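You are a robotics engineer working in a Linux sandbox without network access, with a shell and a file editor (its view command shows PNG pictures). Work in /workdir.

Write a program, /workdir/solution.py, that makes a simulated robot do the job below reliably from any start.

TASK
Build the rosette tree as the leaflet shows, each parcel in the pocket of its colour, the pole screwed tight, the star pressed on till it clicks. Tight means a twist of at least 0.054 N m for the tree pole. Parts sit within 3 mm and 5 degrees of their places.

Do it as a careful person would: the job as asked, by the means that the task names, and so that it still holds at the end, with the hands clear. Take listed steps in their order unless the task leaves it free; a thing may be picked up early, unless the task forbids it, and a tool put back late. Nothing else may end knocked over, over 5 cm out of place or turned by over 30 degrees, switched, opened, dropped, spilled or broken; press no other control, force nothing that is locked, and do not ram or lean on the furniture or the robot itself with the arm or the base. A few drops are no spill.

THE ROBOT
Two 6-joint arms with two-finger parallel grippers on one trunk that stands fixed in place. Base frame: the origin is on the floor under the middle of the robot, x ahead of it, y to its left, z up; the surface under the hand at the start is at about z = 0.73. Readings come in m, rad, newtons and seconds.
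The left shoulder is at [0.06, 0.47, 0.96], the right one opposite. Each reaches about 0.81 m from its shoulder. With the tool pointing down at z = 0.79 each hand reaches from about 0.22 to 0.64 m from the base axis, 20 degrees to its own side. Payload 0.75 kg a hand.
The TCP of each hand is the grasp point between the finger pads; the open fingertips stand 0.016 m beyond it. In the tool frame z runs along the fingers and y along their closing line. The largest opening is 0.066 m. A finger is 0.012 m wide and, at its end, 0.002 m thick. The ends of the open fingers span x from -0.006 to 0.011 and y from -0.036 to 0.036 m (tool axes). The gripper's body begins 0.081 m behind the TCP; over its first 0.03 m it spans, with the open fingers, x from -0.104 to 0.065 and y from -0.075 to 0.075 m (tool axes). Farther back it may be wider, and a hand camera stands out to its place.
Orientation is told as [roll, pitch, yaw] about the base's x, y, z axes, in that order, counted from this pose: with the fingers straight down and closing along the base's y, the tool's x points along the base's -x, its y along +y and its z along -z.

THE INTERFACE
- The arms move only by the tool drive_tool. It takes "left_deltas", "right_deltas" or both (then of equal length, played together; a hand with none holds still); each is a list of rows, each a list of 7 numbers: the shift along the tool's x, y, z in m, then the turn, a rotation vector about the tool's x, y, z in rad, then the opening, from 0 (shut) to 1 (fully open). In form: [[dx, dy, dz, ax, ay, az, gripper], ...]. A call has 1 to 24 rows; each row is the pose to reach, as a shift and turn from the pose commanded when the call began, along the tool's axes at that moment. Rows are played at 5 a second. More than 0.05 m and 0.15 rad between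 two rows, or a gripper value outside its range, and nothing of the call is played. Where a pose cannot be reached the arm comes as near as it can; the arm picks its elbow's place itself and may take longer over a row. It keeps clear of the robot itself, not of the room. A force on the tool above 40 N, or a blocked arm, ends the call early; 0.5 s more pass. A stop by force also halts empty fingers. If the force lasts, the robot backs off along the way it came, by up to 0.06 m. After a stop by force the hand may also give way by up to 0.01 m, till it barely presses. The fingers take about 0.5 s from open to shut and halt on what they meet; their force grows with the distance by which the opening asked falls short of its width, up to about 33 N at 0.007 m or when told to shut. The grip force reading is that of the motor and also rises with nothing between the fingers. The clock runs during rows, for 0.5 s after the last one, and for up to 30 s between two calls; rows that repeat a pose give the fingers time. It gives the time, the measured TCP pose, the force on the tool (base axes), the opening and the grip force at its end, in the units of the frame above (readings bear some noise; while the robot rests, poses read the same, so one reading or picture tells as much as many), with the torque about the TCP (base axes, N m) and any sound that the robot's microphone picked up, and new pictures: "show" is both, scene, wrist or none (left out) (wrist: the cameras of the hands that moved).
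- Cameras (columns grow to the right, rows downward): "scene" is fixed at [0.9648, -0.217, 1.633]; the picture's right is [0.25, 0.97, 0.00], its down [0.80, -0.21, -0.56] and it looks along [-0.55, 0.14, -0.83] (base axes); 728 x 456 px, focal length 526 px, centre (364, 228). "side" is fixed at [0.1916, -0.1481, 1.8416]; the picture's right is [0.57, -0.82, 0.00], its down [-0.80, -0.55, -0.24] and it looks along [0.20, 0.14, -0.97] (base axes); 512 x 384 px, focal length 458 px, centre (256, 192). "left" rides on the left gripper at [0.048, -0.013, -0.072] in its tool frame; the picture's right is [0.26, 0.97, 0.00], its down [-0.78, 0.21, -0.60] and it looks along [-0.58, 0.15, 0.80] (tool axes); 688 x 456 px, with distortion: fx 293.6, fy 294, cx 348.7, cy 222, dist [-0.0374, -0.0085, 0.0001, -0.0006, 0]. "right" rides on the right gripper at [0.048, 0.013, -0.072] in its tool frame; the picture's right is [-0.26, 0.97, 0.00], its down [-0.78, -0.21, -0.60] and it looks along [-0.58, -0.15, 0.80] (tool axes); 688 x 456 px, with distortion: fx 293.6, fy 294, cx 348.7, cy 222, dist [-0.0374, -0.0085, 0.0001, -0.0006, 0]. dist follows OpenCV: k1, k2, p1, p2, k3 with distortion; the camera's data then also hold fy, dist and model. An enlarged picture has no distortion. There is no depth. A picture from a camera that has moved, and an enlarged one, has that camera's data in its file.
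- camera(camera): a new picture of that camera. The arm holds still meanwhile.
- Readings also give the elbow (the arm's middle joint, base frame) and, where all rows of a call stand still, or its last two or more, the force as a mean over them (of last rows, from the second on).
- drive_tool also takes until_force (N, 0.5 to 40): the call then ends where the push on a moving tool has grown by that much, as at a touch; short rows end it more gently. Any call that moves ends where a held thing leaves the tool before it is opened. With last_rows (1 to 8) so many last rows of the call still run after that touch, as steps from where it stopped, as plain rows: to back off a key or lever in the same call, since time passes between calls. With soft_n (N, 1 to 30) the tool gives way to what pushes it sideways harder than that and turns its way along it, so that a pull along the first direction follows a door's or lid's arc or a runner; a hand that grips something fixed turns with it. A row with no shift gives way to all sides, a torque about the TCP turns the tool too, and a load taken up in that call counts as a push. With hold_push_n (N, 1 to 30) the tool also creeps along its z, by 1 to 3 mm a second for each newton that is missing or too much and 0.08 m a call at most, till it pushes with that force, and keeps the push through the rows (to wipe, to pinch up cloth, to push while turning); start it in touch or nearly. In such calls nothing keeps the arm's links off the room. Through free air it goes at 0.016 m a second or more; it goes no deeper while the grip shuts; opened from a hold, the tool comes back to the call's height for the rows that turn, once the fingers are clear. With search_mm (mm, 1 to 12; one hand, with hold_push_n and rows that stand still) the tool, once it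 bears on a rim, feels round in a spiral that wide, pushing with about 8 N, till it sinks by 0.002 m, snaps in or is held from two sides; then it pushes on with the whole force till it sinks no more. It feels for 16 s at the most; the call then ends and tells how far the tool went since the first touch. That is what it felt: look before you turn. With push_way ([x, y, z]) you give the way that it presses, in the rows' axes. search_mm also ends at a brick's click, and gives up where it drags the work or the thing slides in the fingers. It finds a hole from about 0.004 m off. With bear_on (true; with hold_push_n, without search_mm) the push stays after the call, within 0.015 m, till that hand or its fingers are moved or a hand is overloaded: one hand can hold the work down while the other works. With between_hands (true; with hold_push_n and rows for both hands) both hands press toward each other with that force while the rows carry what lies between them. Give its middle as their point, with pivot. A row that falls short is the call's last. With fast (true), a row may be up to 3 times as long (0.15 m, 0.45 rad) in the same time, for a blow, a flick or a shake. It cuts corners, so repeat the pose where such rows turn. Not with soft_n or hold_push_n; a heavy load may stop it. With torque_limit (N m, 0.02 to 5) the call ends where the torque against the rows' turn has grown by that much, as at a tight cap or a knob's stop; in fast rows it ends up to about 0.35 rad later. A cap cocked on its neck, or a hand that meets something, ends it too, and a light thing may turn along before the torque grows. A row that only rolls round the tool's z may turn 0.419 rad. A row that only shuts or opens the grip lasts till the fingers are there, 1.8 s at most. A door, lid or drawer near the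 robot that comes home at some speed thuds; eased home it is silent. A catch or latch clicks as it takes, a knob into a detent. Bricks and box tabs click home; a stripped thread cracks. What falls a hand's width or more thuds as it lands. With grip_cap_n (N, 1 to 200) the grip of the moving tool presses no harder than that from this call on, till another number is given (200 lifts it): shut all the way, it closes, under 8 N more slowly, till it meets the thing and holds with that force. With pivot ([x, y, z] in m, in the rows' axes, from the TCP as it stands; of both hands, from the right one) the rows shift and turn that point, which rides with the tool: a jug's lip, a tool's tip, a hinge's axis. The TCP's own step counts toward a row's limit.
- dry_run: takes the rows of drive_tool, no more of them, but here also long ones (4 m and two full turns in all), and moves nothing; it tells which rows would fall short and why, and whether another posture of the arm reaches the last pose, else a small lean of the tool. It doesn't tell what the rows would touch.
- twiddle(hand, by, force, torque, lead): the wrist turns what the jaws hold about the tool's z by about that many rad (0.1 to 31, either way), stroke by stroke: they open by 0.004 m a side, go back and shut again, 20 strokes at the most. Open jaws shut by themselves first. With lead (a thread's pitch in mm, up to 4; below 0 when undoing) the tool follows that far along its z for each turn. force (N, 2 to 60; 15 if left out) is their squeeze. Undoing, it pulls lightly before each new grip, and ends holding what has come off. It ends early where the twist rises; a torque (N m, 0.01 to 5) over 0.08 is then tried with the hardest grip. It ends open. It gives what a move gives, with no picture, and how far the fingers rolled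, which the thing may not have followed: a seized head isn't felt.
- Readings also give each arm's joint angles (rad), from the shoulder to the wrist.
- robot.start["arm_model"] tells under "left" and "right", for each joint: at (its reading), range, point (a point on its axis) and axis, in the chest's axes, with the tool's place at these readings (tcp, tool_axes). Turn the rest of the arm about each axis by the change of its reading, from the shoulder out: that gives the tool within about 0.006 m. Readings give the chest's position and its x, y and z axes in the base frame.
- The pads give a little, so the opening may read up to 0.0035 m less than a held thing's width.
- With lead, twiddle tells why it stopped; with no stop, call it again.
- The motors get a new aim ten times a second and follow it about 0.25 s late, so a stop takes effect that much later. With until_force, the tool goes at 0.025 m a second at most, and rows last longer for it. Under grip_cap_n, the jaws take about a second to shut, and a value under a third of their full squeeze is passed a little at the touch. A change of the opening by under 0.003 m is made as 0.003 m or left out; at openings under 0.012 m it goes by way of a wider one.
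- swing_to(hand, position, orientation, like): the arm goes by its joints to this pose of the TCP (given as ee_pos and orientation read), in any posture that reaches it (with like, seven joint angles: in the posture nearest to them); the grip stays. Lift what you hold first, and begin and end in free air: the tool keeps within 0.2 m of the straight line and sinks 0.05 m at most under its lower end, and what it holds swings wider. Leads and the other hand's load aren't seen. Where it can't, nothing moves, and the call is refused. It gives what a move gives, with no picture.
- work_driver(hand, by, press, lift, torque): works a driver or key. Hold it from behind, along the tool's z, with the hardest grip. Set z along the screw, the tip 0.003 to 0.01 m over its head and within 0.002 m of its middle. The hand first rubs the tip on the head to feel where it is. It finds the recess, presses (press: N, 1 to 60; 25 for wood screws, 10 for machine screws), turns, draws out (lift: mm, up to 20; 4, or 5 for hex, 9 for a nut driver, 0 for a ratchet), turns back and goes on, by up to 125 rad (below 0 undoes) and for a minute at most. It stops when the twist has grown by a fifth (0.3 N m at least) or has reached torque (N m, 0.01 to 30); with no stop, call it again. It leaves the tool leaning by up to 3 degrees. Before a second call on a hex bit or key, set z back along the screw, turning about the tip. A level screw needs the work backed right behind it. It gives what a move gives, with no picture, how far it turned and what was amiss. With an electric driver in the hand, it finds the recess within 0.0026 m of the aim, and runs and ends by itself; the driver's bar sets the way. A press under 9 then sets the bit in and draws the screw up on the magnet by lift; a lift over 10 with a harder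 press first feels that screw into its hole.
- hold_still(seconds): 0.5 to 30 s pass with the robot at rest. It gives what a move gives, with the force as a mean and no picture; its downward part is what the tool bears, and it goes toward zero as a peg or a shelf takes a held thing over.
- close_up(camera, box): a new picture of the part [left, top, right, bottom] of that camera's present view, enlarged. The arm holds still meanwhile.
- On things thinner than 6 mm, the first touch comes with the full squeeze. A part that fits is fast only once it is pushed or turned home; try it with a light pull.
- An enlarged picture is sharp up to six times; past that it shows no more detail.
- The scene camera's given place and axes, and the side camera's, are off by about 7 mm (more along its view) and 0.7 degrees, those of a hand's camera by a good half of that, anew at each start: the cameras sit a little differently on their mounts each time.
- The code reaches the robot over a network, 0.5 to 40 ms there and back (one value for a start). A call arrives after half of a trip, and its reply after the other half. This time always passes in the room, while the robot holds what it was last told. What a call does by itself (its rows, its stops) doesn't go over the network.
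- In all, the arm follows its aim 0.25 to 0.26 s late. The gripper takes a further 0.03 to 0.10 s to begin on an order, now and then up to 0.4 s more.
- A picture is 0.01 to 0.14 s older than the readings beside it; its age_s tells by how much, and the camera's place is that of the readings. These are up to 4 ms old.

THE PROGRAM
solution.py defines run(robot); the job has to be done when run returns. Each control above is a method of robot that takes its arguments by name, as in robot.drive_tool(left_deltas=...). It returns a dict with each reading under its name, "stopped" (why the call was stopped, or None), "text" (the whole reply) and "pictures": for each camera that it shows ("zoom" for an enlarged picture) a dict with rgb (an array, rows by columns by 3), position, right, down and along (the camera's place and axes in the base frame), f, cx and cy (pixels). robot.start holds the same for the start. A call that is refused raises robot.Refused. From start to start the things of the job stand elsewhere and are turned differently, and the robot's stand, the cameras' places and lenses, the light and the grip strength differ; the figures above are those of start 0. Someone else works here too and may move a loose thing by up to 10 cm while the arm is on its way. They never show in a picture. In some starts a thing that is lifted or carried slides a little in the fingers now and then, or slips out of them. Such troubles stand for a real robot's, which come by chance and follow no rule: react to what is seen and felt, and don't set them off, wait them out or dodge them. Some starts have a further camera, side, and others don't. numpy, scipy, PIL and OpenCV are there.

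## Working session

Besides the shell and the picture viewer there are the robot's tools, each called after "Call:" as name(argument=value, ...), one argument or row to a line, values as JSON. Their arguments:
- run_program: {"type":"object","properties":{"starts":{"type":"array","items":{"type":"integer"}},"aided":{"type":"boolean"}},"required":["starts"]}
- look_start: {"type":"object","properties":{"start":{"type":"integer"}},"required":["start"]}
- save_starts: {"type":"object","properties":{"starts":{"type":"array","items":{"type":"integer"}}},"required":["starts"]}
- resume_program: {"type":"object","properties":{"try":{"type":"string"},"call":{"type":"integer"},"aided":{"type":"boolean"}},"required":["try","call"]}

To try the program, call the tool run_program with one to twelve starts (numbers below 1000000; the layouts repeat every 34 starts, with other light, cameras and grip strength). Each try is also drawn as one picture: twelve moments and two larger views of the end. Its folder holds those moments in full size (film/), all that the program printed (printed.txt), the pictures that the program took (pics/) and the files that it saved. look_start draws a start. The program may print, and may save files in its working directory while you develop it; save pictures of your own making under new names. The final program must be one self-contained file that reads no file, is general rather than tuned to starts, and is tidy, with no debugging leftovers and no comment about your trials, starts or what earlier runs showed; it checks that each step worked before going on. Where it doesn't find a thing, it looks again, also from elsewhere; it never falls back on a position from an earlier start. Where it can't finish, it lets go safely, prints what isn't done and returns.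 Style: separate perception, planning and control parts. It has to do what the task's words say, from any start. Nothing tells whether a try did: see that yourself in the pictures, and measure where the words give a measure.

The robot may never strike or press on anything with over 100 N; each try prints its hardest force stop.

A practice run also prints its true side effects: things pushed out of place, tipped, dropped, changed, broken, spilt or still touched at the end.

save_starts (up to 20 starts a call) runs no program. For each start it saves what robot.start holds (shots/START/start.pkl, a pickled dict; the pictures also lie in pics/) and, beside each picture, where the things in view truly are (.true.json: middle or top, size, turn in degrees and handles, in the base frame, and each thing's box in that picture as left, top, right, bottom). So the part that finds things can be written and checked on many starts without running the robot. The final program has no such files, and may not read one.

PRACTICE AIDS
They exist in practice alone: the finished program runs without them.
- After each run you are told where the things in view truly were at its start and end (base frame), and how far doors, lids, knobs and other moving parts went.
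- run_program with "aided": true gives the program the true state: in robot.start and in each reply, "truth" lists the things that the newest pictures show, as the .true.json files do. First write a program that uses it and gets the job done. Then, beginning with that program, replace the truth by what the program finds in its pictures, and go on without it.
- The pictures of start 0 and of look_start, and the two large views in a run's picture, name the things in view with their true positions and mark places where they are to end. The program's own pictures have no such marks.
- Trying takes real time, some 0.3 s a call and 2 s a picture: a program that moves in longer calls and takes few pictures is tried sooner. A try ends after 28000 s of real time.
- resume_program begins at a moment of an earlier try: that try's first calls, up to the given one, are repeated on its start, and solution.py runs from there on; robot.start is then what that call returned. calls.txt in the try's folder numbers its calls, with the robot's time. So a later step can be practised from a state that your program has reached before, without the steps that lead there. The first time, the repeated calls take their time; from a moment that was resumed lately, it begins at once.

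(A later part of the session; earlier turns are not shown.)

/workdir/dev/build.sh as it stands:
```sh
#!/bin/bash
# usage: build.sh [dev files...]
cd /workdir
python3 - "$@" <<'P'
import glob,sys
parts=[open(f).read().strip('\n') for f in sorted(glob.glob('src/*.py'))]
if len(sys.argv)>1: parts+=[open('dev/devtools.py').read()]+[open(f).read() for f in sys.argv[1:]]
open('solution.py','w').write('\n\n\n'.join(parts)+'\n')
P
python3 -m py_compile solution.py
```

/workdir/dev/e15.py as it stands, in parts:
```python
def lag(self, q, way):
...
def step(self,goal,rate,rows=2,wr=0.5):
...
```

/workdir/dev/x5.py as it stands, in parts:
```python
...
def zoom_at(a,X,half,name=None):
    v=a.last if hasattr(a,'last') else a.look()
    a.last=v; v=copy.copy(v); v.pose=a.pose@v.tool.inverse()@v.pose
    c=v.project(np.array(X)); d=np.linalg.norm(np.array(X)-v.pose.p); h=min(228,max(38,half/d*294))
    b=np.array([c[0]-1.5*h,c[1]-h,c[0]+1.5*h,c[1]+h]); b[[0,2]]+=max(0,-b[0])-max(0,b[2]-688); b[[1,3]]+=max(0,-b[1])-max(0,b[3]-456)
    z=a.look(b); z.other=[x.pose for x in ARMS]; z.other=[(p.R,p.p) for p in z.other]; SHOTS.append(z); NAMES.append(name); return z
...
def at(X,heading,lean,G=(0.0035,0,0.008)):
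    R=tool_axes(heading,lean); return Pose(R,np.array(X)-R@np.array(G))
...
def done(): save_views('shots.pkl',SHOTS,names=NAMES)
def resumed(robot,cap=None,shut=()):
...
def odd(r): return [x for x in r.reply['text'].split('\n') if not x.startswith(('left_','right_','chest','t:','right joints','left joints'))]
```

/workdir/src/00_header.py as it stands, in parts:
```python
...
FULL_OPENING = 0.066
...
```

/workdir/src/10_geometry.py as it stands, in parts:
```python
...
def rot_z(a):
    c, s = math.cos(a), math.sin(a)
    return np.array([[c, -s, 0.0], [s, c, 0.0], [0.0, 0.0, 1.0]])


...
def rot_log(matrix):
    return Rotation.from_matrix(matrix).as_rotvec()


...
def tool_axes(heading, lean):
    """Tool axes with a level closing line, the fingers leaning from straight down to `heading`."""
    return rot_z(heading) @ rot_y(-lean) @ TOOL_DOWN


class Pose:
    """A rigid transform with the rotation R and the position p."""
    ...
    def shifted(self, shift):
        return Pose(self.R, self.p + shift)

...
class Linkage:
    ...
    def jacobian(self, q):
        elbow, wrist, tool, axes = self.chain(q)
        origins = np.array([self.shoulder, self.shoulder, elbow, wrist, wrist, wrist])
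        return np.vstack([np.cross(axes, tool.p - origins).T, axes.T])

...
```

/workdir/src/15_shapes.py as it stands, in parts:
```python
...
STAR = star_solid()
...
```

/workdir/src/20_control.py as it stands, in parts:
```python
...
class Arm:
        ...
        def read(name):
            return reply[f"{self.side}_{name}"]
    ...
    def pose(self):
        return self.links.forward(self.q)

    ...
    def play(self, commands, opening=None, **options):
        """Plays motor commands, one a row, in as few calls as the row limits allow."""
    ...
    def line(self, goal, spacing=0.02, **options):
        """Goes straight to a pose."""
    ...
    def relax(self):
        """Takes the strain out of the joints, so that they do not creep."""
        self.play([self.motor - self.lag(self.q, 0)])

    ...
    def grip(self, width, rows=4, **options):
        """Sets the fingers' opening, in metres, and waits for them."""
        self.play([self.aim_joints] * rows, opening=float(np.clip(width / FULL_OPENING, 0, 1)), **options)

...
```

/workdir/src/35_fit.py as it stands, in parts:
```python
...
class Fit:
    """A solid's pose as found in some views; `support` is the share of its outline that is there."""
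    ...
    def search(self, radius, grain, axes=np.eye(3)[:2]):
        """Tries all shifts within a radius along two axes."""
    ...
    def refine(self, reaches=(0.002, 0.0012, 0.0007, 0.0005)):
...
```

```bash
cd /workdir && cat tmp/pre.py tmp/show.py dev/devtools.py dev/e4.py && cat runs/025_start5/printed.txt && tail -3 runs/025_start5/calls.txt && python3 tmp/show.py 025_start5 2 0.9 0 on_l on free_l free
```

```text
import glob
for f in sorted(glob.glob('/workdir/src/*.py')): exec(open(f).read())
exec(open('/workdir/dev/devtools.py').read())
exec(open('/workdir/dev/plot.py').read())
import json
class FakeRobot:
    def __init__(s,i): s.start=pickle.load(open(f'/workdir/shots/{i}/start.pkl','rb'))
def ortho(v,origin,ex,ey,xr,yr,s=4000,step=0.01,gain=1.0,grid_on=True):
    xs=np.arange(xr[0],xr[1],1/s); ys=np.arange(yr[0],yr[1],1/s)
    P=np.array(origin)+xs[None,:,None]*np.array(ex)+ys[:,None,None]*np.array(ey)
    px=v.project(P).astype(np.float32)
    im=cv2.remap(v.rgb[...,::-1],px[...,0],px[...,1],cv2.INTER_CUBIC)
    if gain!=1: im=(255*(im/255.)**(1/gain)).astype(np.uint8)
    im=np.ascontiguousarray(im)
    if grid_on:
        ov=im.copy()
        for x in np.arange(np.ceil(xr[0]/step),xr[1]/step):
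            c=int(round((x*step-xr[0])*s)); cv2.line(ov,(c,0),(c,im.shape[0]),(0,255,255) if x else (0,0,255),1)
        for y in np.arange(np.ceil(yr[0]/step),yr[1]/step):
            c=int(round((y*step-yr[0])*s)); cv2.line(ov,(0,c),(im.shape[1],c),(0,255,255) if y else (0,0,255),1)
        im=cv2.addWeighted(im,0.65,ov,0.35,0)
        for x in np.arange(np.ceil(xr[0]/step),xr[1]/step): cv2.putText(im,'%g'%round(x*step*1e3,1),(int((x*step-xr[0])*s)-8,10),0,0.35,(255,255,255))
        for y in np.arange(np.ceil(yr[0]/step),yr[1]/step): cv2.putText(im,'%g'%round(y*step*1e3,1),(0,int((y*step-yr[0])*s)+3),0,0.35,(255,255,255))
    return im
def tri(vs,pxs):
    A=np.zeros((3,3)); b=np.zeros(3)
    for v,p in zip(vs,pxs):
        r=v.rays([p])[0]; M=np.eye(3)-np.outer(r,r); A+=M; b+=M@v.pose.p
    X=np.linalg.solve(A,b); return X,[np.linalg.norm(v.project(X)-p).round(1) for v,p in zip(vs,pxs)]
def circ(v,pxs,z):
    P=v.onto_level(pxs,z)[:,:2]; s=np.linalg.lstsq(np.c_[2*P,np.ones(len(P))],(P**2).sum(1),rcond=None)[0]
    return s[:2],2e3*np.sqrt(s[2]+s[:2]@s[:2])
def draw(fit,k=0,crop=True,size=460,col=(0,255,255),im=None):
    v=fit.views[k]; e=Edges(fit.solid,fit.pose,v,fit.spacing,fit.screens[k]); im=np.ascontiguousarray(v.rgb[...,::-1])
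    lo,hi=(np.maximum(e.pixels.min(0)-25,0).astype(int),np.minimum(e.pixels.max(0)+25,v.size).astype(int)) if crop and len(e.pixels) else (np.zeros(2,int),np.array(v.size))
    s=size/max(hi-lo); im=cv2.resize(im[lo[1]:hi[1],lo[0]:hi[0]],None,fx=s,fy=s,interpolation=cv2.INTER_CUBIC)
    for p in (e.pixels-lo+0.5)*s-0.5: cv2.circle(im,tuple((p*16).astype(int).tolist()),12,col,-1,cv2.LINE_AA,4)
    return np.ascontiguousarray(im[::-1,::-1])
def tell(n,f): 
    C=np.sqrt(np.diag(np.linalg.inv(f.information))) if hasattr(f,'information') else np.zeros(6)
    print(n,(f.pose.p*1e3).round(2),'tilt',np.degrees(f.pose.R[:2,2]).round(2),'sup %.2f sc %.2f'%(f.support,f.score),'sd',(C[:3]*1e3).round(2),np.degrees(C[3:]).round(1))
def big_set(st):
    fn=f'/workdir/tmp/big{st}.pkl'
    if os.path.exists(fn): return load_views(fn)
    run=f'/workdir/runs/004_start{st}'
    L=pickle.load(open(run+'/log.pkl','rb')); fs=[f for f in sorted(glob.glob(run+'/pics/*.png')) if not f.split('/')[-1].startswith('000')]
    arms={s:Arm(FakeRobot(st),s) for s in('left','right')}; views=[]
    for r,f in zip([r for r in L if r['tag']=='pic'],fs):
        v=View(dict(r['pic'],rgb=cv2.imread(f)[...,::-1]),r['cam']); v.motor=arms[v.side].links.from_readings(r['q']); v.width=0.066; views.append(v)
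    pts,m=calibrate(arms,views[::2])
    for v in views: v.pose=arms[v.side].true_camera(v); v.tool=arms[v.side].links.forward(v.motor+arms[v.side].offsets)
    save_views(fn,views,pts=pts,cal={s:np.r_[a.offsets,a.lens_error.p,rot_log(a.lens_error.R)] for s,a in arms.items()}); return load_views(fn)
def solve_dims(make,x0,groups,reach=0.0008,sp=0.001,S=[.01,.01,.01,.1,.1,.1],rounds=4,free=None):
    """groups: list of (views, pose). Gauss-Newton on the dimensions with a pose per group."""
    x=np.array(x0,float); poses=[p for _,p in groups]; free=range(len(x)) if free is None else free
    for it in range(rounds):
        solid=make(*x); H=np.eye(len(x))*1.0; g=np.zeros(len(x)); alts=[make(*(x+0.01*np.eye(len(x))[k])) for k in range(len(x))]
        for gi,(vs,_) in enumerate(groups):
            f=Fit(solid,vs,poses[gi],S,sp).refine((2*reach,reach,reach)); poses[gi]=f.pose; Js=[];ms=[];ws=[]
            for e in f.edges():
                off,st=e.find(reach); v=e.view
                # nearest model edge for each point
                A,B=[v.project(f.pose.apply(solid.edges[:,k])) for k in(0,1)]; d=B-A
                t=np.clip(((e.pixels[:,None]-A)*d).sum(2)/((d*d).sum(1)+1e-9),0,1); dist=np.linalg.norm(A+t[...,None]*d-e.pixels[:,None],axis=2)
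                front=solid.facing(f.pose.inverse().apply(v.pose.p))[solid.sides].sum(1); dist[:,~((front==1)|(solid.sharp&(front==2)))]=1e9
                w=dist.argmin(1); t=t[np.arange(len(w)),w][:,None]
                def px(s): return v.project(f.pose.apply(s.edges[w,0]*(1-t)+s.edges[w,1]*t))
                Jx=np.stack([((px(a)-px(solid))*e.normals).sum(1)/0.01*(k in free) for k,a in enumerate(alts)],1)
                Js.append(np.c_[np.einsum("nij,nj->ni",e.by_pose,e.normals),Jx]/e.scale[:,None]); m=off/e.scale; ms.append(m)
                ws.append(st*e.weights/np.hypot(0.0002,1/e.scale)**2/(1+(m/np.maximum(0.4*reach,0.7/e.scale))**2)**2)
            J=np.concatenate(Js);m=np.concatenate(ms);w=np.concatenate(ws); N=J.T@(w[:,None]*J); b=J.T@(w*m); Ci=np.linalg.inv(N[:6,:6]+f.prior)
            H+=N[6:,6:]-N[6:,:6]@Ci@N[:6,6:]; g+=b[6:]-N[6:,:6]@Ci@b[:6]
        x+=np.linalg.solve(H,g)
    print('dims',x.round(2),'sd',np.sqrt(np.diag(np.linalg.inv(H))).round(2),[(p.p*1e3).round(1) for p in poses]); return x,poses
exec(open('tmp/pre.py').read())
# usage: show.py run cols scale crop [names...]
run=sorted(glob.glob('runs/*'))[-1] if sys.argv[1]=='last' else glob.glob(f'runs/{int(sys.argv[1]):03d}_*')[0]; cols=int(sys.argv[2]); sc=float(sys.argv[3]); cr=float(sys.argv[4])
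d=load_views(run+'/shots.pkl'); ims=[]
for n,v in zip(d['names'],d['views']):
    if len(sys.argv)>5 and not any(n==a or (a.endswith('*') and n.startswith(a[:-1])) for a in sys.argv[5:]): continue
    im=(255*(v.rgb[::-1,::-1,::-1]/255.)**0.65).astype(np.uint8); h,w=im.shape[:2]; a,b=int(h*(1-cr)/2),int(w*(1-cr)/2); im=im[a:h-a,b:w-b]
    im=cv2.resize(np.ascontiguousarray(im),None,fx=sc,fy=sc,interpolation=cv2.INTER_AREA); cv2.putText(im,str(n),(4,14),0,0.5,(0,255,255)); ims.append(im)
grid(ims,cols)
import pickle, time, os, sys
np.set_printoptions(precision=4, suppress=True, linewidth=200)
class Rec:
    """records calls"""
    def __init__(s, robot): s._r=robot; s.start=robot.start; s.Refused=robot.Refused; s.log=[]; s.n=0
    def __getattr__(s, name):
        f=getattr(s._r,name)
        def call(**kw):
            r=f(**kw); s.n+=1
            with open('calls.log','a') as o:
                o.write(f"#{s.n} {name} "+str({k:(len(v) if k.endswith('deltas') else v) for k,v in kw.items()})[:200]+' | '+' ; '.join(l for l in r.get('text','').split('\n') if not l.startswith(('left_','right_','chest')))+'\n')
            return r
        return call
def view_pack(v):
    d={k:x for k,x in v.__dict__.items() if k not in('cache','screens')}
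    for k in list(d):
        if isinstance(d[k],Pose): d[k]=('pose',d[k].R,d[k].p)
    d['rgb']=cv2.imencode('.png',v.rgb)[1]
    return d
def view_unpack(d):
    v=View.__new__(View); v.__dict__.update({k:(Pose(x[1],x[2]) if isinstance(x,tuple) and len(x)==3 and isinstance(x[0],str) else x) for k,x in d.items()}); v.rgb=cv2.imdecode(d['rgb'],1); v.cache={}; v.screens=[(Solid(*finger_lofts(v.width)),v.tool)] if hasattr(v,'width') else []; return v
def save_views(name, views, **extra): pickle.dump(dict(views=[view_pack(v) for v in views], **extra), open(name,'wb'))
def load_views(name):
    d=pickle.load(open(name,'rb')); d['views']=[view_unpack(v) for v in d['views']]; return d
CAL=[((0.30,0.42,1.02),0.0,-0.25),((0.42,0.42,0.98),0.5,0.0),((0.42,0.30,0.92),1.1,0.3),((0.33,0.22,0.98),0.2,-0.2),((0.40,0.12,0.90),0.9,0.6),((0.36,0.05,0.95),0.1,0.15),((0.28,0.0,0.93),0.9,0.1),((0.40,0.2,1.02),0.2,0.8),((0.35,0.25,0.87),0.6,0.2)]
def zoom_at(a,X,half):
    v=a.look(); c=v.project(np.array(X)); d=np.linalg.norm(np.array(X)-v.pose.p); h=max(38,half/d*294)
    b=np.array([c[0]-1.5*h,c[1]-h,c[0]+1.5*h,c[1]+h]); b[[0,2]]+=max(0,-b[0])-max(0,b[2]-688); b[[1,3]]+=max(0,-b[1])-max(0,b[3]-456)
    return [v,a.look(b)]
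def park(a):
    s=1 if a.side=='left' else -1
    return a.solve(Pose(tool_axes(0,0.3),[0.25,0.5*s,1.1]),np.zeros(6))
def start_up(robot):
    A={s:Arm(robot,s) for s in('left','right')}; views=[]
    for a in A.values(): a.swing(park(a))
    for a in A.values():
        s=1 if a.side=='left' else -1
        for p,h,l in CAL:
            a.follow([a.solve(Pose(tool_axes(-s*h,l),np.array(p)*[1,s,1]),np.zeros(6))],rest=2); views.append(a.look())
        a.follow([park(a)])
    pts,m=calibrate(A,views); print(len(pts),m,[(a.offsets,a.lens_error.p) for a in A.values()])
    return A,views,pts
def run(robot):
    A,views,pts=start_up(robot)
    save_views('cal.pkl',views,pts=pts)
    r,l=A['right'],A['left']; out=[]; names=[]
    def shot(a,name,X,heading,lean,back,half,up=0.0):
        R=tool_axes(heading,lean); X=np.array(X)
        d=R@unit(np.array([-0.048,-0.013*(1 if a.side=='right' else -1),0.072]))
        g=Pose(R,X-back*d+[0,0,up])
        hi=Pose(R,[min(g.p[0],0.42),g.p[1],max(0.9,g.p[2])])
        a.follow([a.solve(hi,np.zeros(6))]); a.line(g); e0=a.pose.p-g.p; n=robot.n; e=a.settle(g); print(name,(e0*1e3).round(1),round(e*1e3,2),robot.n-n,a.force); a.relax()
        vs=zoom_at(a,X,half); out.extend(vs); names.extend([name+'_w',name]); a.line(hi)
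    robot=Rec(robot); r.robot=l.robot=robot
    shot(r,'large',[0.442,-0.217,0.755],0.6,0.1,0.07,0.02)
    shot(r,'large2',[0.442,-0.217,0.755],0.6,0.7,0.09,0.04,0.02)
    shot(r,'bead',[0.302,-0.008,0.744],1.0,0.0,0.07,0.02)
    shot(r,'bead2',[0.302,-0.008,0.744],1.0,0.6,0.07,0.02,0.02)
    shot(r,'star',[0.29,-0.16,0.748],0.9,-0.2,0.07,0.04)
    shot(r,'star2',[0.29,-0.16,0.748],0.4,0.5,0.09,0.04,0.02)
    shot(r,'star3',[0.29,-0.16,0.748],1.8,0.3,0.09,0.04,0.02)
    shot(r,'tiny',[0.31,-0.365,0.755],0.3,0.0,0.07,0.03)
    shot(r,'base',[0.48,-0.07,0.76],0.7,0.0,0.12,0.08)
    shot(r,'base2',[0.48,-0.07,0.76],0.7,0.3,0.08,0.02)
    shot(r,'cup',[0.575,-0.165,0.765],0.5,0.4,0.12,0.025,0.01)
    shot(r,'poletop',[0.575,-0.165,0.98],0.5,0.6,0.13,0.025)
    shot(r,'poletop2',[0.575,-0.165,0.98],0.1,1.0,0.15,0.025)
    shot(r,'trunk',[0.567,0.004,0.775],0.7,0.35,0.14,0.03,0.02)
    save_views('geo.pkl',out,names=names)
    # gripper from the side
    out=[]
    r.follow([r.solve(Pose(tool_axes(0,0),[0.35,-0.1,0.93]),np.zeros(6))])
    l.follow([l.solve(Pose(tool_axes(-np.pi/2,1.0),[0.35,0.13,1.05]),np.zeros(6))],rest=3)
    for h,w in((0,0.066),(np.pi/2,0.066),(np.pi/2,0.022),(np.pi/2,0.0),(0,0),(-np.pi/2,0.022),(np.pi/4,0.022),(np.pi,0.022)):
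        r.follow([r.solve(Pose(tool_axes(h,0),[0.35,-0.1,0.93]))]); r.grip(w); r.relax()
        vs=zoom_at(l,[0.35,-0.1,1.0],0.105)+zoom_at(l,[0.35,-0.1,0.935],0.03)[1:]+[r.look()]
        for v in vs: v.other=r.pose; v.owidth=r.width
        out+=vs; print(w,r.width)
    save_views('grip.pkl',out)
-0.005 0.0053 29.0 [0.01, 0.13, -0.07]
   [-0.22, 0.23, 0.13] []
   [-0.04, 0.36, 0.2] []
-0.015 0.0026 29.0 [0.22, -0.01, 0.08]
   [-0.14, 0.2, 0.17] []
   [0.0, 0.31, 0.3] []
0 [0.85 0.61 1.82 0.3  0.95 0.63] [-0.95 -0.02  0.32]
1 [ 0.86  0.6   1.83  0.3   0.95 -2.5 ] [ 0.95  0.02 -0.32]
star [ 252.3 -157.8  748.8] [[0.14, 0.0, 0.99], [-0.1, -1.0, 0.01], [0.99, -0.1, -0.14]] 0.7207267219311105
grip 0.0281 12.4
held 0.4452155050965887 [ 0.7279 -0.6888  0.0717] [-3.8725 -1.5317  2.0241]
final q [ 1.08  0.4   1.65  1.48 -0.97 -1.09] [0.58 0.02 1.88 0.25 1.46 0.51]
over 0.8165507870970293 0.9380258463498552 [-1.5698 -0.079   8.5001] [1.664  2.2213]
0.005 [-1.2 -1.7 -1.9] 1.2 []
0.003 [ 0.5 -0.8 -0.8] 2.0 []
0.001 [-0.1 -1.   0.4] -4.9 []
-0.002 [-0.5 -0.   0.9] 3.9 []
-0.005 [-0.4 -0.3  2. ] 3.8 []
-0.008 [0.1 0.1 0.8] 4.1 []
-0.012 [0.1 0.5 1.3] 5.8 []
-0.016 [-0.1  0.7  4.4] 7.1 []
232 356.3 s drive_tool
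233 356.3 s close_up
234 356.4 s close_upTraceback (most recent call last):
  File "/workdir/tmp/show.py", line 3, in <module>
    run=sorted(glob.glob('runs/*'))[-1] if sys.argv[1]=='last' else glob.glob(f'runs/{int(sys.argv[1]):03d}_*')[0]; cols=int(sys.argv[2]); sc=float(sys.argv[3]); cr=float(sys.argv[4])
                                                                                      ~~~^^^^^^^^^^^^^
ValueError: invalid literal for int() with base 10: '025_start5'
```

```bash
cd /workdir && python3 tmp/show.py 25 2 0.9 1 on_l on free_l free && ls runs/002_start5/*.png
```

```text
runs/002_start5/base.png
runs/002_start5/film.png
runs/002_start5/leaf.png
runs/002_start5/leaf1.png
runs/002_start5/leaf2.png
runs/002_start5/leaf3.png
runs/002_start5/leaf4.png
runs/002_start5/pole_bot.png
runs/002_start5/pole_top.png
runs/002_start5/ros.png
runs/002_start5/star.png
```

View /workdir/tmp/a.png

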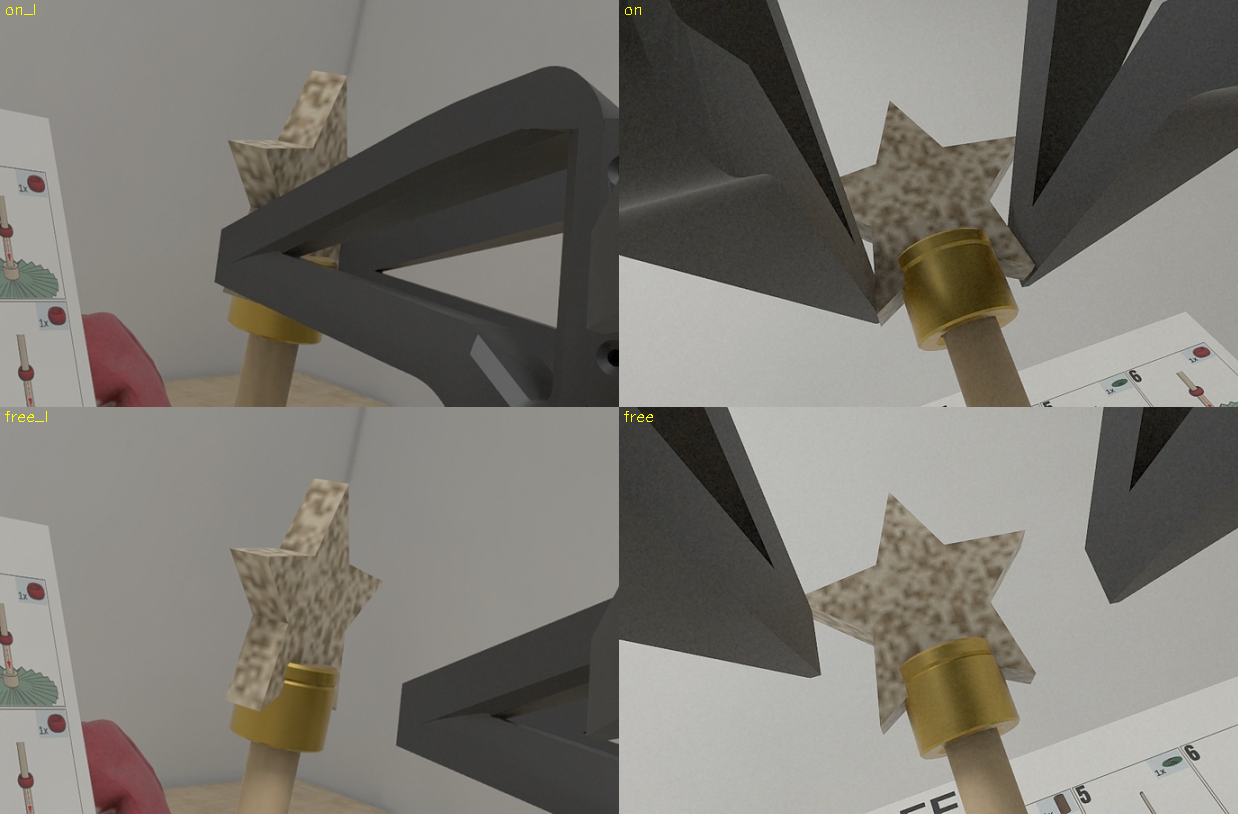

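View /workdir/runs/002_start5/leaf.png

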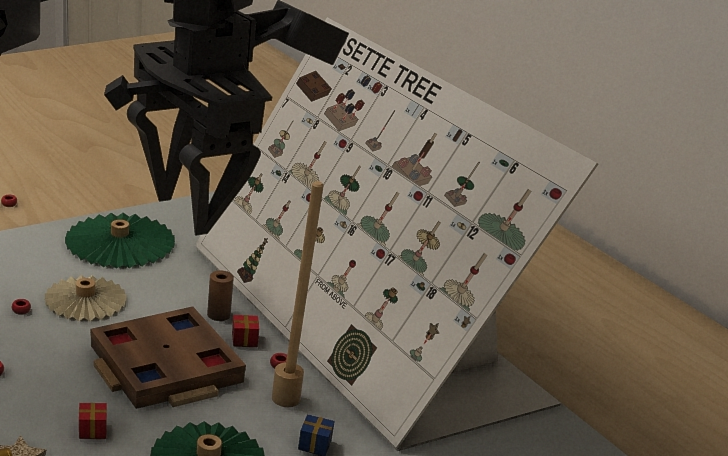

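```bash
cd /workdir && python3 -c "
import cv2,numpy as np
ims=[cv2.imread(f'runs/002_start5/leaf{i}.png') for i in (1,2,3,4)]
print([i.shape for i in ims])
cv2.imwrite('tmp/b.png',np.vstack([np.hstack(ims[:2]),np.hstack(ims[2:])]))"
```

```text
[(456, 728, 3), (456, 728, 3), (456, 728, 3), (456, 728, 3)]
```

View /workdir/tmp/b.png

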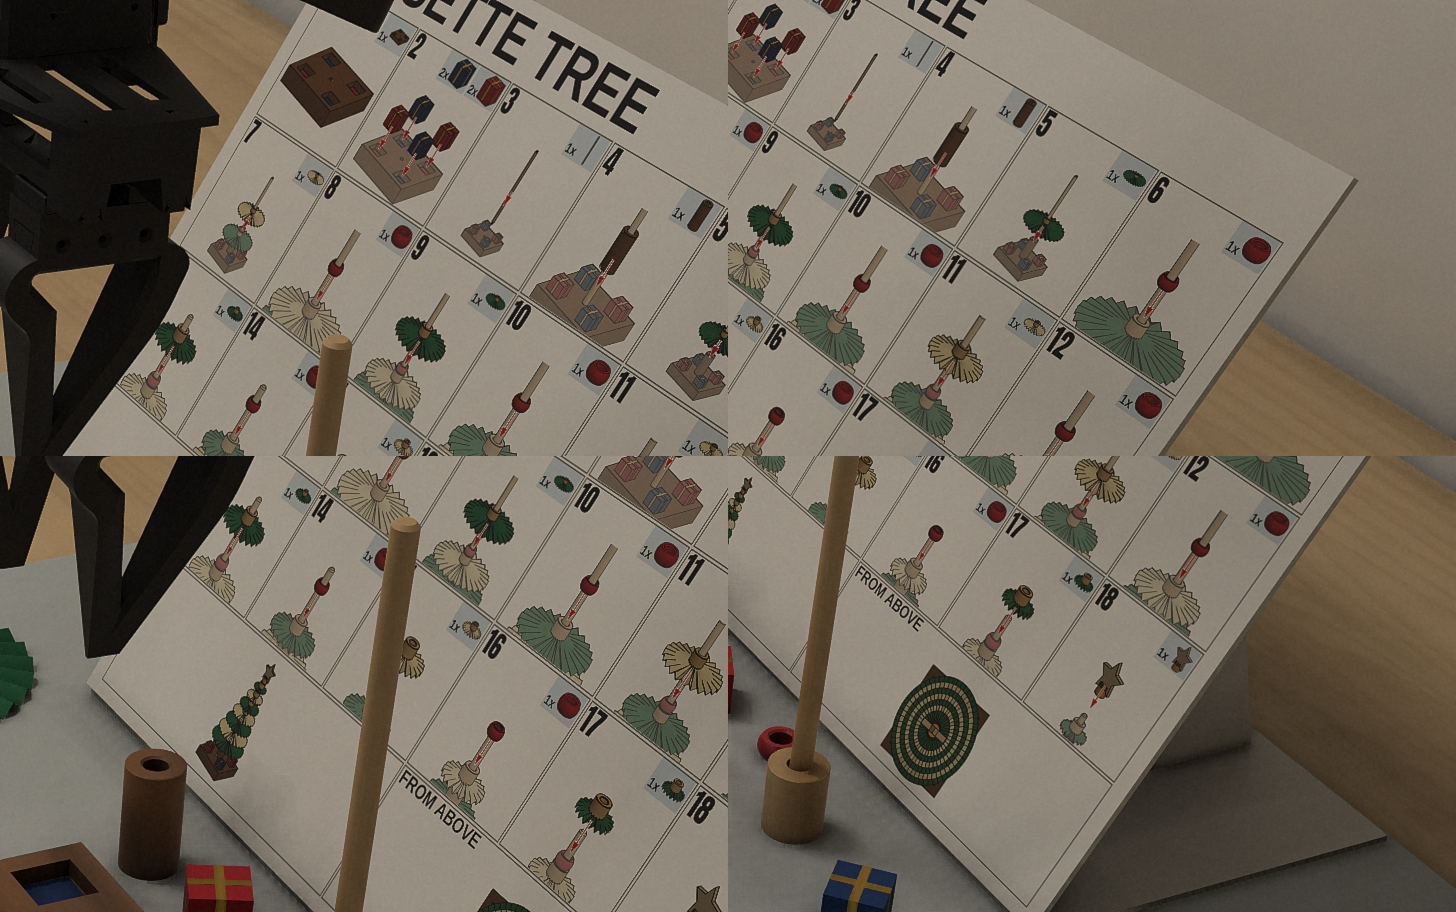

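```bash
cd /workdir && python3 - <<'P'
s=open('dev/e15.py').read()
head=s[:s.index('def run(robot):')]
open('dev/e16.py','w').write(head+'''
KP=np.array([43,265,227,10.4,37,10.4])
def run(robot):
    robot,l,r=resumed(robot)
    TOP=np.array([0.4721,-0.0646,0.9897]); G=np.array([0.0025,0.001,0.006])
    r.relax(); v=zoom_at(r,TOP+[0,0,0.015],0.04,'before')
    f=Fit(STAR,[v],Pose(rot_z(np.pi),TOP-[0,0,0.0116]),[.002]*3+[.05]*3).search(0.004,0.0005,np.eye(3)[1:]).refine(); S=f.pose; print('star',S.p*1e3,f.support,np.degrees(rot_log(S.R@rot_z(np.pi))))
    vl=zoom_at(l,TOP+[0,0,0.015],0.04,'before_l'); fl=Fit(STAR,[vl],S,[.002]*3+[.05]*3).search(0.004,0.0005,np.eye(3)[[0,2]]).refine(); print('left',fl.pose.p*1e3,fl.support)
    R=tool_axes(np.pi,1.4); g=Pose(rot_z(np.pi),S.p)@Pose(R,np.array([0,0,0.014])-R@G)
    r.line(g,pace=0.4)
    for k in range(3): step(r,g,0.5,2,0)
    r.grip(0,rows=7,grip_cap_n=200); print('grip',r.width)
    p0=r.pose; q0=r.motor.copy(); L=[]
    for F in (0,3,6,9,12,15,18,21,24,27):
        J=r.links.jacobian(r.q); tau=J.T@np.array([0,0,-F,0,0,0]); way=np.sign(J.T@np.array([0,0,-1,0,0,0]))*(np.abs(J[2])>0.02)
        r.play([q0-r.lag(r.q,way*(F>0))+tau/KP]*2)
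        w=np.r_[r.force,r.reply['right_ft_torque']]; L.append((r.aim_joints-r.motor,J.T@w))
        print(F,((r.pose.p-p0.p)*1e3).round(1),np.degrees(rot_log(r.pose.R@p0.R.T)).round(1),r.force,r.width,odd(r))
        if any('click' in x for x in odd(r)): break
    zoom_at(l,TOP+[0,0,0.015],0.04,'press_l')
    D=np.array([a for a,b in L]); T=np.array([b for a,b in L]); print('kp',[round(np.polyfit(D[:,k],T[:,k],1)[0],1) for k in range(6)],D[-1],T[-1])
    r.relax(); r.relax(); r.grip(0.042); r.line(r.pose.shifted([-0.04,0,0])); r.relax(); vl=zoom_at(l,TOP+[0,0,0.015],0.04,'free_l'); zoom_at(r,TOP+[0,0,0.015],0.04,'free')
    fl=Fit(STAR,[vl],fl.pose,[.002]*3+[.05]*3).search(0.004,0.0005,np.eye(3)[[0,2]]).refine(); print('left',fl.pose.p*1e3,fl.support)
    done()
''')
P
dev/build.sh dev/x5.py dev/e16.py
```

```text
(no output)
```

Call:
resume_program(
  try="025_start5",
  call=234,
)

```text
start 5: the program crashed; ended at 370 s after 17 calls; force stops 0; side effects: tr pole is still touched; picture: runs/026_start5/film.png
truly, at the start (base frame, m): red toy parcel middle [0.36, -0.136, 0.751], turned 157.0 degrees; blue toy parcel middle [0.276, 0.049, 0.751], turned -32.0 degrees; red toy parcel middle [0.569, -0.052, 0.751], turned -116.0 degrees; blue toy parcel middle [0.545, -0.234, 0.751], turned 135.0 degrees; tree trunk middle [0.567, 0.004, 0.764], turned -104.0 degrees; giant green rosette middle [0.532, 0.202, 0.751], turned -90.0 degrees; red spacer bead middle [0.443, 0.367, 0.735], turned 123.0 degrees; huge cream rosette middle [0.571, -0.416, 0.749], turned -99.0 degrees; red spacer bead middle [0.367, 0.095, 0.744], turned 81.0 degrees; large green rosette middle [0.442, -0.217, 0.75], turned -90.0 degrees; red spacer bead middle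 [0.251, 0.173, 0.744], turned -5.0 degrees; medium cream rosette middle [0.442, 0.09, 0.75], turned -90.0 degrees; red spacer bead middle [0.256, -0.035, 0.744], turned -129.0 degrees; small green rosette middle [0.395, -0.4, 0.75], turned 68.0 degrees; red spacer bead middle [0.302, -0.008, 0.744], turned -50.0 degrees; little cream rosette middle [0.328, 0.219, 0.749], turned 49.0 degrees
truly, at the end (base frame, m): red toy parcel middle [0.36, -0.136, 0.751], turned 157.0 degrees; blue toy parcel middle [0.276, 0.049, 0.751], turned -33.0 degrees; red toy parcel middle [0.569, -0.052, 0.751], turned -116.0 degrees; blue toy parcel middle [0.545, -0.234, 0.751], turned 135.0 degrees; tree trunk middle [0.567, 0.004, 0.764], turned -104.0 degrees; giant green rosette middle [0.532, 0.202, 0.751], turned -90.0 degrees; red spacer bead middle [0.443, 0.367, 0.735], turned 123.0 degrees; huge cream rosette middle [0.571, -0.417, 0.749], turned -100.0 degrees; red spacer bead middle [0.367, 0.095, 0.744], turned 81.0 degrees; large green rosette middle [0.442, -0.217, 0.75], turned -90.0 degrees; red spacer bead middle [0.251, 0.173, 0.744], turned -5.0 degrees; medium cream rosette middle [0.442, 0.09, 0.75], turned -90.0 degrees; red spacer bead middle [0.256, -0.035, 0.744], turned -129.0 degrees; small green rosette middle [0.395, -0.4, 0.75], turned 68.0 degrees; red spacer bead middle [0.302, -0.008, 0.744], turned -50.0 degrees; little cream rosette middle [0.328, 0.219, 0.749], turned 49.0 degrees
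star [472.159  -66.0023 977.7166] 0.7941526174293503 [ 0.2355 -0.5546 -0.2659]
left [473.1796 -66.8812 977.5529] 0.7994103972885548
grip 0.0281
0 [-0.  -0.1 -0. ] [-0.1  0.1 -0. ] [ 0.8  0.1 -2.2] 0.0281 []
3 [-0.5 -0.  -1.4] [ 0.3  0.7 -0. ] [2.1 5.1 9.4] 0.0281 ['heard: snap']
6 [-1.6 -1.1 -1.9] [ 1.6  1.7 -0.5] [ 7.   7.4 14. ] 0.0281 []
9 [-3.6 -3.1 -9. ] [ 2.7  3.9 -1.4] [ 5.5  7.3 15.9] 0.0281 []
Traceback (most recent call last):
  File "solution.py", line 837, in run
    r.play([q0-r.lag(r.q,way*(F>0))+tau/KP]*2)
    ~~~~~~^^^^^^^^^^^^^^^^^^^^^^^^^^^^^^^^^^^^
  File "solution.py", line 381, in play
    raise Trouble(f"the {self.side} arm was stopped: {self.reply['stopped']}")
<run_path>.Trouble: the right arm was stopped: stopped in row 2 (right hand): the held thing left the tool; the commanded pose is now the measured one
```

```bash
cd /workdir && grep -h -o "heard: [a-z ,]*" runs/*/calls.log | sort | uniq -c; grep -l "heard" runs/*/calls.log; python3 - <<'P'
s=open('dev/e16.py').read()
a=s.index("    R=tool_axes(np.pi,1.4); g="); b=s.index("    p0=r.pose; q0")
s=s[:a]+'''    g=at(S.p+[0,0,0.0365],0,1.4,[0.0105,0.001,0.004])
    r.line(r.pose.shifted([0,0,0.04]),opening=0.022/FULL_OPENING); r.line(g.shifted([0,0,0.02]))
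    for up in(0.012,0.006,0.003,0.001,0,-0.001): step(r,g.shifted([0,0,up]),0.5*(up>0),2,0); print(up,((r.pose.p-g.p)*1e3).round(1),r.force,odd(r))
'''+s[b:]
s=s.replace("(0,3,6,9,12,15,18,21,24,27)","(1,2,3,4,6,9,12,15,18,21)").replace("r.relax(); r.relax(); r.grip(0.042);","r.relax(); r.relax(); r.line(r.pose.shifted([0,0,0.025]));")
open('dev/e17.py','w').write(s)
P
dev/build.sh dev/x5.py dev/e17.py
```

```text
      1 heard: snap
runs/026_start5/calls.log
```

Call:
resume_program(
  try="025_start5",
  call=234,
)

```text
start 5: the program crashed; ended at 376 s after 25 calls; force stops 1, the hardest at 53 N; side effects: tr star is still touched; picture: runs/027_start5/film.png
truly, at the start (base frame, m): red toy parcel middle [0.36, -0.136, 0.751], turned 157.0 degrees; blue toy parcel middle [0.276, 0.049, 0.751], turned -32.0 degrees; red toy parcel middle [0.569, -0.052, 0.751], turned -116.0 degrees; blue toy parcel middle [0.545, -0.234, 0.751], turned 135.0 degrees; tree trunk middle [0.567, 0.004, 0.764], turned -104.0 degrees; giant green rosette middle [0.532, 0.202, 0.751], turned -90.0 degrees; red spacer bead middle [0.443, 0.367, 0.735], turned 123.0 degrees; huge cream rosette middle [0.571, -0.416, 0.749], turned -99.0 degrees; red spacer bead middle [0.367, 0.095, 0.744], turned 81.0 degrees; large green rosette middle [0.442, -0.217, 0.75], turned -90.0 degrees; red spacer bead middle [0.251, 0.173, 0.744], turned -5.0 degrees; medium cream rosette middle [0.442, 0.09, 0.75], turned -90.0 degrees; red spacer bead middle [0.256, -0.035, 0.744], turned -129.0 degrees; small green rosette middle [0.395, -0.4, 0.75], turned 68.0 degrees; red spacer bead middle [0.302, -0.008, 0.744], turned -50.0 degrees; little cream rosette middle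 [0.328, 0.219, 0.749], turned 49.0 degrees
truly, at the end (base frame, m): red toy parcel middle [0.36, -0.136, 0.751], turned 157.0 degrees; blue toy parcel middle [0.276, 0.049, 0.751], turned -33.0 degrees; red toy parcel middle [0.569, -0.052, 0.751], turned -116.0 degrees; blue toy parcel middle [0.545, -0.234, 0.751], turned 135.0 degrees; tree trunk middle [0.567, 0.004, 0.764], turned -104.0 degrees; giant green rosette middle [0.532, 0.202, 0.751], turned -90.0 degrees; red spacer bead middle [0.443, 0.367, 0.735], turned 123.0 degrees; huge cream rosette middle [0.571, -0.417, 0.749], turned -100.0 degrees; red spacer bead middle [0.367, 0.095, 0.744], turned 81.0 degrees; large green rosette middle [0.442, -0.217, 0.75], turned -90.0 degrees; red spacer bead middle [0.251, 0.173, 0.744], turned -5.0 degrees; medium cream rosette middle [0.442, 0.09, 0.75], turned -90.0 degrees; red spacer bead middle [0.256, -0.035, 0.744], turned -129.0 degrees; small green rosette middle [0.395, -0.4, 0.75], turned 68.0 degrees; red spacer bead middle [0.302, -0.008, 0.744], turned -50.0 degrees; little cream rosette middle [0.328, 0.219, 0.749], turned 49.0 degrees
star [472.4093 -66.0096 977.9408] 0.788909671939759 [ 0.2193 -0.5511 -0.2659]
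left [473.1889 -66.7658 977.2358] 0.7910911053013338
0.012 [ 0.2 -0.3 12.3] [0.2 4.3 4.8] []
0.006 [-0.3 -0.4  6. ] [1.3 2.4 5.4] []
0.003 [ 0.3 -0.   1.5] [-3.8 -6.6  2.4] []
0.001 [-0.3 -0.1  0.5] [ 4.6 10.1 -0.3] []
0 [-0.3  0.1  0.7] [ -5.5 -10.2   1.3] []
-0.001 [ 0.1 -0.1  0.5] [-0.3  2.3  4.5] []
1 [-0.3 -0.4 -2.5] [ 0.3  0.5 -0.1] [-0.9  0.7  4.6] 0.0221 ['heard: snap']
2 [-0.5 -0.7 -2.7] [ 0.3  0.6 -0.2] [-1.3 -5.9  7.2] 0.0221 []
3 [-0.5 -0.8 -2.7] [ 0.5  0.7 -0.3] [1.5 1.6 9.9] 0.0221 []
4 [-0.7 -1.2 -2.4] [ 0.9  1.2 -0.4] [ 3.   3.5 10.2] 0.0221 []
6 [-1.4 -1.9 -2.7] [ 1.4  2.  -0.6] [ 4.4  0.2 15.4] 0.0221 []
9 [-2.2 -3.6 -2.7] [ 2.4  3.1 -1.2] [ 3.1  0.3 19.1] 0.0221 []
12 [-2.5 -4.5 -2.5] [ 2.9  3.9 -1.3] [ 6.   2.8 25.4] 0.0211 []
15 [-3.1 -5.8 -2.7] [ 4.   4.9 -1.8] [ 8.7  6.6 31.7] 0.0208 []
18 [-3.9 -7.  -2.6] [ 4.6  5.7 -2.2] [10.5  5.8 36.6] 0.0211 []
Traceback (most recent call last):
  File "solution.py", line 836, in run
    r.play([q0-r.lag(r.q,way*(F>0))+tau/KP]*2)
    ~~~~~~^^^^^^^^^^^^^^^^^^^^^^^^^^^^^^^^^^^^
  File "solution.py", line 381, in play
    raise Trouble(f"the {self.side} arm was stopped: {self.reply['stopped']}")
<run_path>.Trouble: the right arm was stopped: stopped in row 2 (right hand): the force on the tool passed its limit at 53 N (the readings are from after the stop); the commanded pose is now the measured one
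```

```bash
cd /workdir && sed -i 's/(1,2,3,4,6,9,12,15,18,21)/(1,2,3,4,5,6,7,8,9,10,11)/' dev/e17.py && sed -i "s/D\[-1\],T\[-1\])/D[-1],T[-1]); pickle.dump(L,open('press.pkl','wb'))/" dev/e17.py && dev/build.sh dev/x5.py dev/e17.py
```

```text
(no output)
```

Call:
resume_program(
  try="025_start5",
  call=234,
)

```text
start 5: the program ran to its end; ended at 382 s after 34 calls; force stops 0; side effects: none; picture: runs/028_start5/film.png
truly, at the start (base frame, m): red toy parcel middle [0.36, -0.136, 0.751], turned 157.0 degrees; blue toy parcel middle [0.276, 0.049, 0.751], turned -32.0 degrees; red toy parcel middle [0.569, -0.052, 0.751], turned -116.0 degrees; blue toy parcel middle [0.545, -0.234, 0.751], turned 135.0 degrees; tree trunk middle [0.567, 0.004, 0.764], turned -104.0 degrees; giant green rosette middle [0.532, 0.202, 0.751], turned -90.0 degrees; red spacer bead middle [0.443, 0.367, 0.735], turned 123.0 degrees; huge cream rosette middle [0.571, -0.416, 0.749], turned -99.0 degrees; red spacer bead middle [0.367, 0.095, 0.744], turned 81.0 degrees; large green rosette middle [0.442, -0.217, 0.75], turned -90.0 degrees; red spacer bead middle [0.251, 0.173, 0.744], turned -5.0 degrees; medium cream rosette middle [0.442, 0.09, 0.75], turned -90.0 degrees; red spacer bead middle [0.256, -0.035, 0.744], turned -129.0 degrees; small green rosette middle [0.395, -0.4, 0.75], turned 68.0 degrees; red spacer bead middle [0.302, -0.008, 0.744], turned -50.0 degrees; little cream rosette middle [0.328, 0.219, 0.749], turned 49.0 degrees
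truly, at the end (base frame, m): red toy parcel middle [0.36, -0.136, 0.751], turned 157.0 degrees; blue toy parcel middle [0.276, 0.049, 0.751], turned -33.0 degrees; red toy parcel middle [0.569, -0.052, 0.751], turned -116.0 degrees; blue toy parcel middle [0.545, -0.234, 0.751], turned 135.0 degrees; tree trunk middle [0.567, 0.004, 0.764], turned -104.0 degrees; giant green rosette middle [0.532, 0.202, 0.751], turned -90.0 degrees; red spacer bead middle [0.443, 0.367, 0.735], turned 123.0 degrees; huge cream rosette middle [0.571, -0.417, 0.749], turned -100.0 degrees; red spacer bead middle [0.367, 0.095, 0.744], turned 81.0 degrees; large green rosette middle [0.442, -0.217, 0.75], turned -90.0 degrees; red spacer bead middle [0.251, 0.173, 0.744], turned -5.0 degrees; medium cream rosette middle [0.442, 0.09, 0.75], turned -90.0 degrees; red spacer bead middle [0.256, -0.035, 0.744], turned -129.0 degrees; small green rosette middle [0.395, -0.4, 0.75], turned 68.0 degrees; red spacer bead middle [0.302, -0.008, 0.744], turned -50.0 degrees; little cream rosette middle [0.328, 0.219, 0.749], turned 49.0 degrees
star [472.3828 -66.0083 978.0349] 0.7906884575314921 [ 0.2285 -0.5356 -0.3197]
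left [473.1854 -66.751  977.2299] 0.7948550766771452
0.012 [ 0.2 -0.3 11.9] [0.2 4.3 4.8] []
0.006 [-0.3 -0.4  5.6] [1.3 2.3 5.3] []
0.003 [ 0.2 -0.5  3.5] [0.2 1.8 4.4] []
0.001 [-0.3 -0.3  1. ] [1.1 3.1 4.3] []
0 [ 0.1  0.2 -0.6] [ -7.3 -13.3   2.2] []
-0.001 [ 0.2  0.6 -0.7] [0.7 0.4 4.8] []
1 [-0.2 -0.3 -1.4] [ 0.1  0.3 -0.1] [-1.4 -0.8  5.4] 0.0221 ['heard: snap']
2 [-0.3 -0.6 -1.6] [ 0.2  0.4 -0.2] [-0.7 -2.4  7.5] 0.0221 []
3 [-0.4 -1.  -1.5] [ 0.6  0.6 -0.3] [ 0.2  1.7 10.2] 0.0221 []
4 [-0.6 -1.  -1.6] [ 0.9  1.  -0.4] [ 0.9  0.9 10.9] 0.0221 []
5 [-0.9 -1.5 -1.7] [ 1.   1.6 -0.7] [ 1.2 -0.5 12.3] 0.0221 []
6 [-1.2 -1.8 -1.6] [ 1.3  1.8 -0.9] [ 4.1  2.1 15.2] 0.0221 []
7 [-1.3 -1.8 -1.7] [ 1.5  2.  -0.8] [ 3.8  4.1 17.1] 0.0221 []
8 [-1.1 -2.6 -1.7] [ 1.9  2.5 -1. ] [ 4.7  1.7 19.6] 0.0218 []
9 [-1.4 -2.8 -1.7] [ 2.2  2.8 -1. ] [ 6.7  6.7 21.1] 0.0215 []
10 [-1.5 -3.3 -1.6] [ 2.6  3.3 -1.1] [ 6.7  6.6 23.7] 0.0211 []
11 [-1.7 -3.6 -1.7] [ 2.5  3.5 -1.2] [ 7.1  4.1 24.6] 0.0211 []
kp [np.float64(-58.4), np.float64(-242.9), np.float64(-344.6), np.float64(-64.2), np.float64(-38.3), np.float64(-16.8)] [0.0033 0.0381 0.0226 0.0816 0.0067 0.0171] [ -0.8555 -12.9188 -10.0005  -4.9392  -1.2071  -0.3583]
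left [472.8296 -67.3177 976.3194] 0.821156007694844
```

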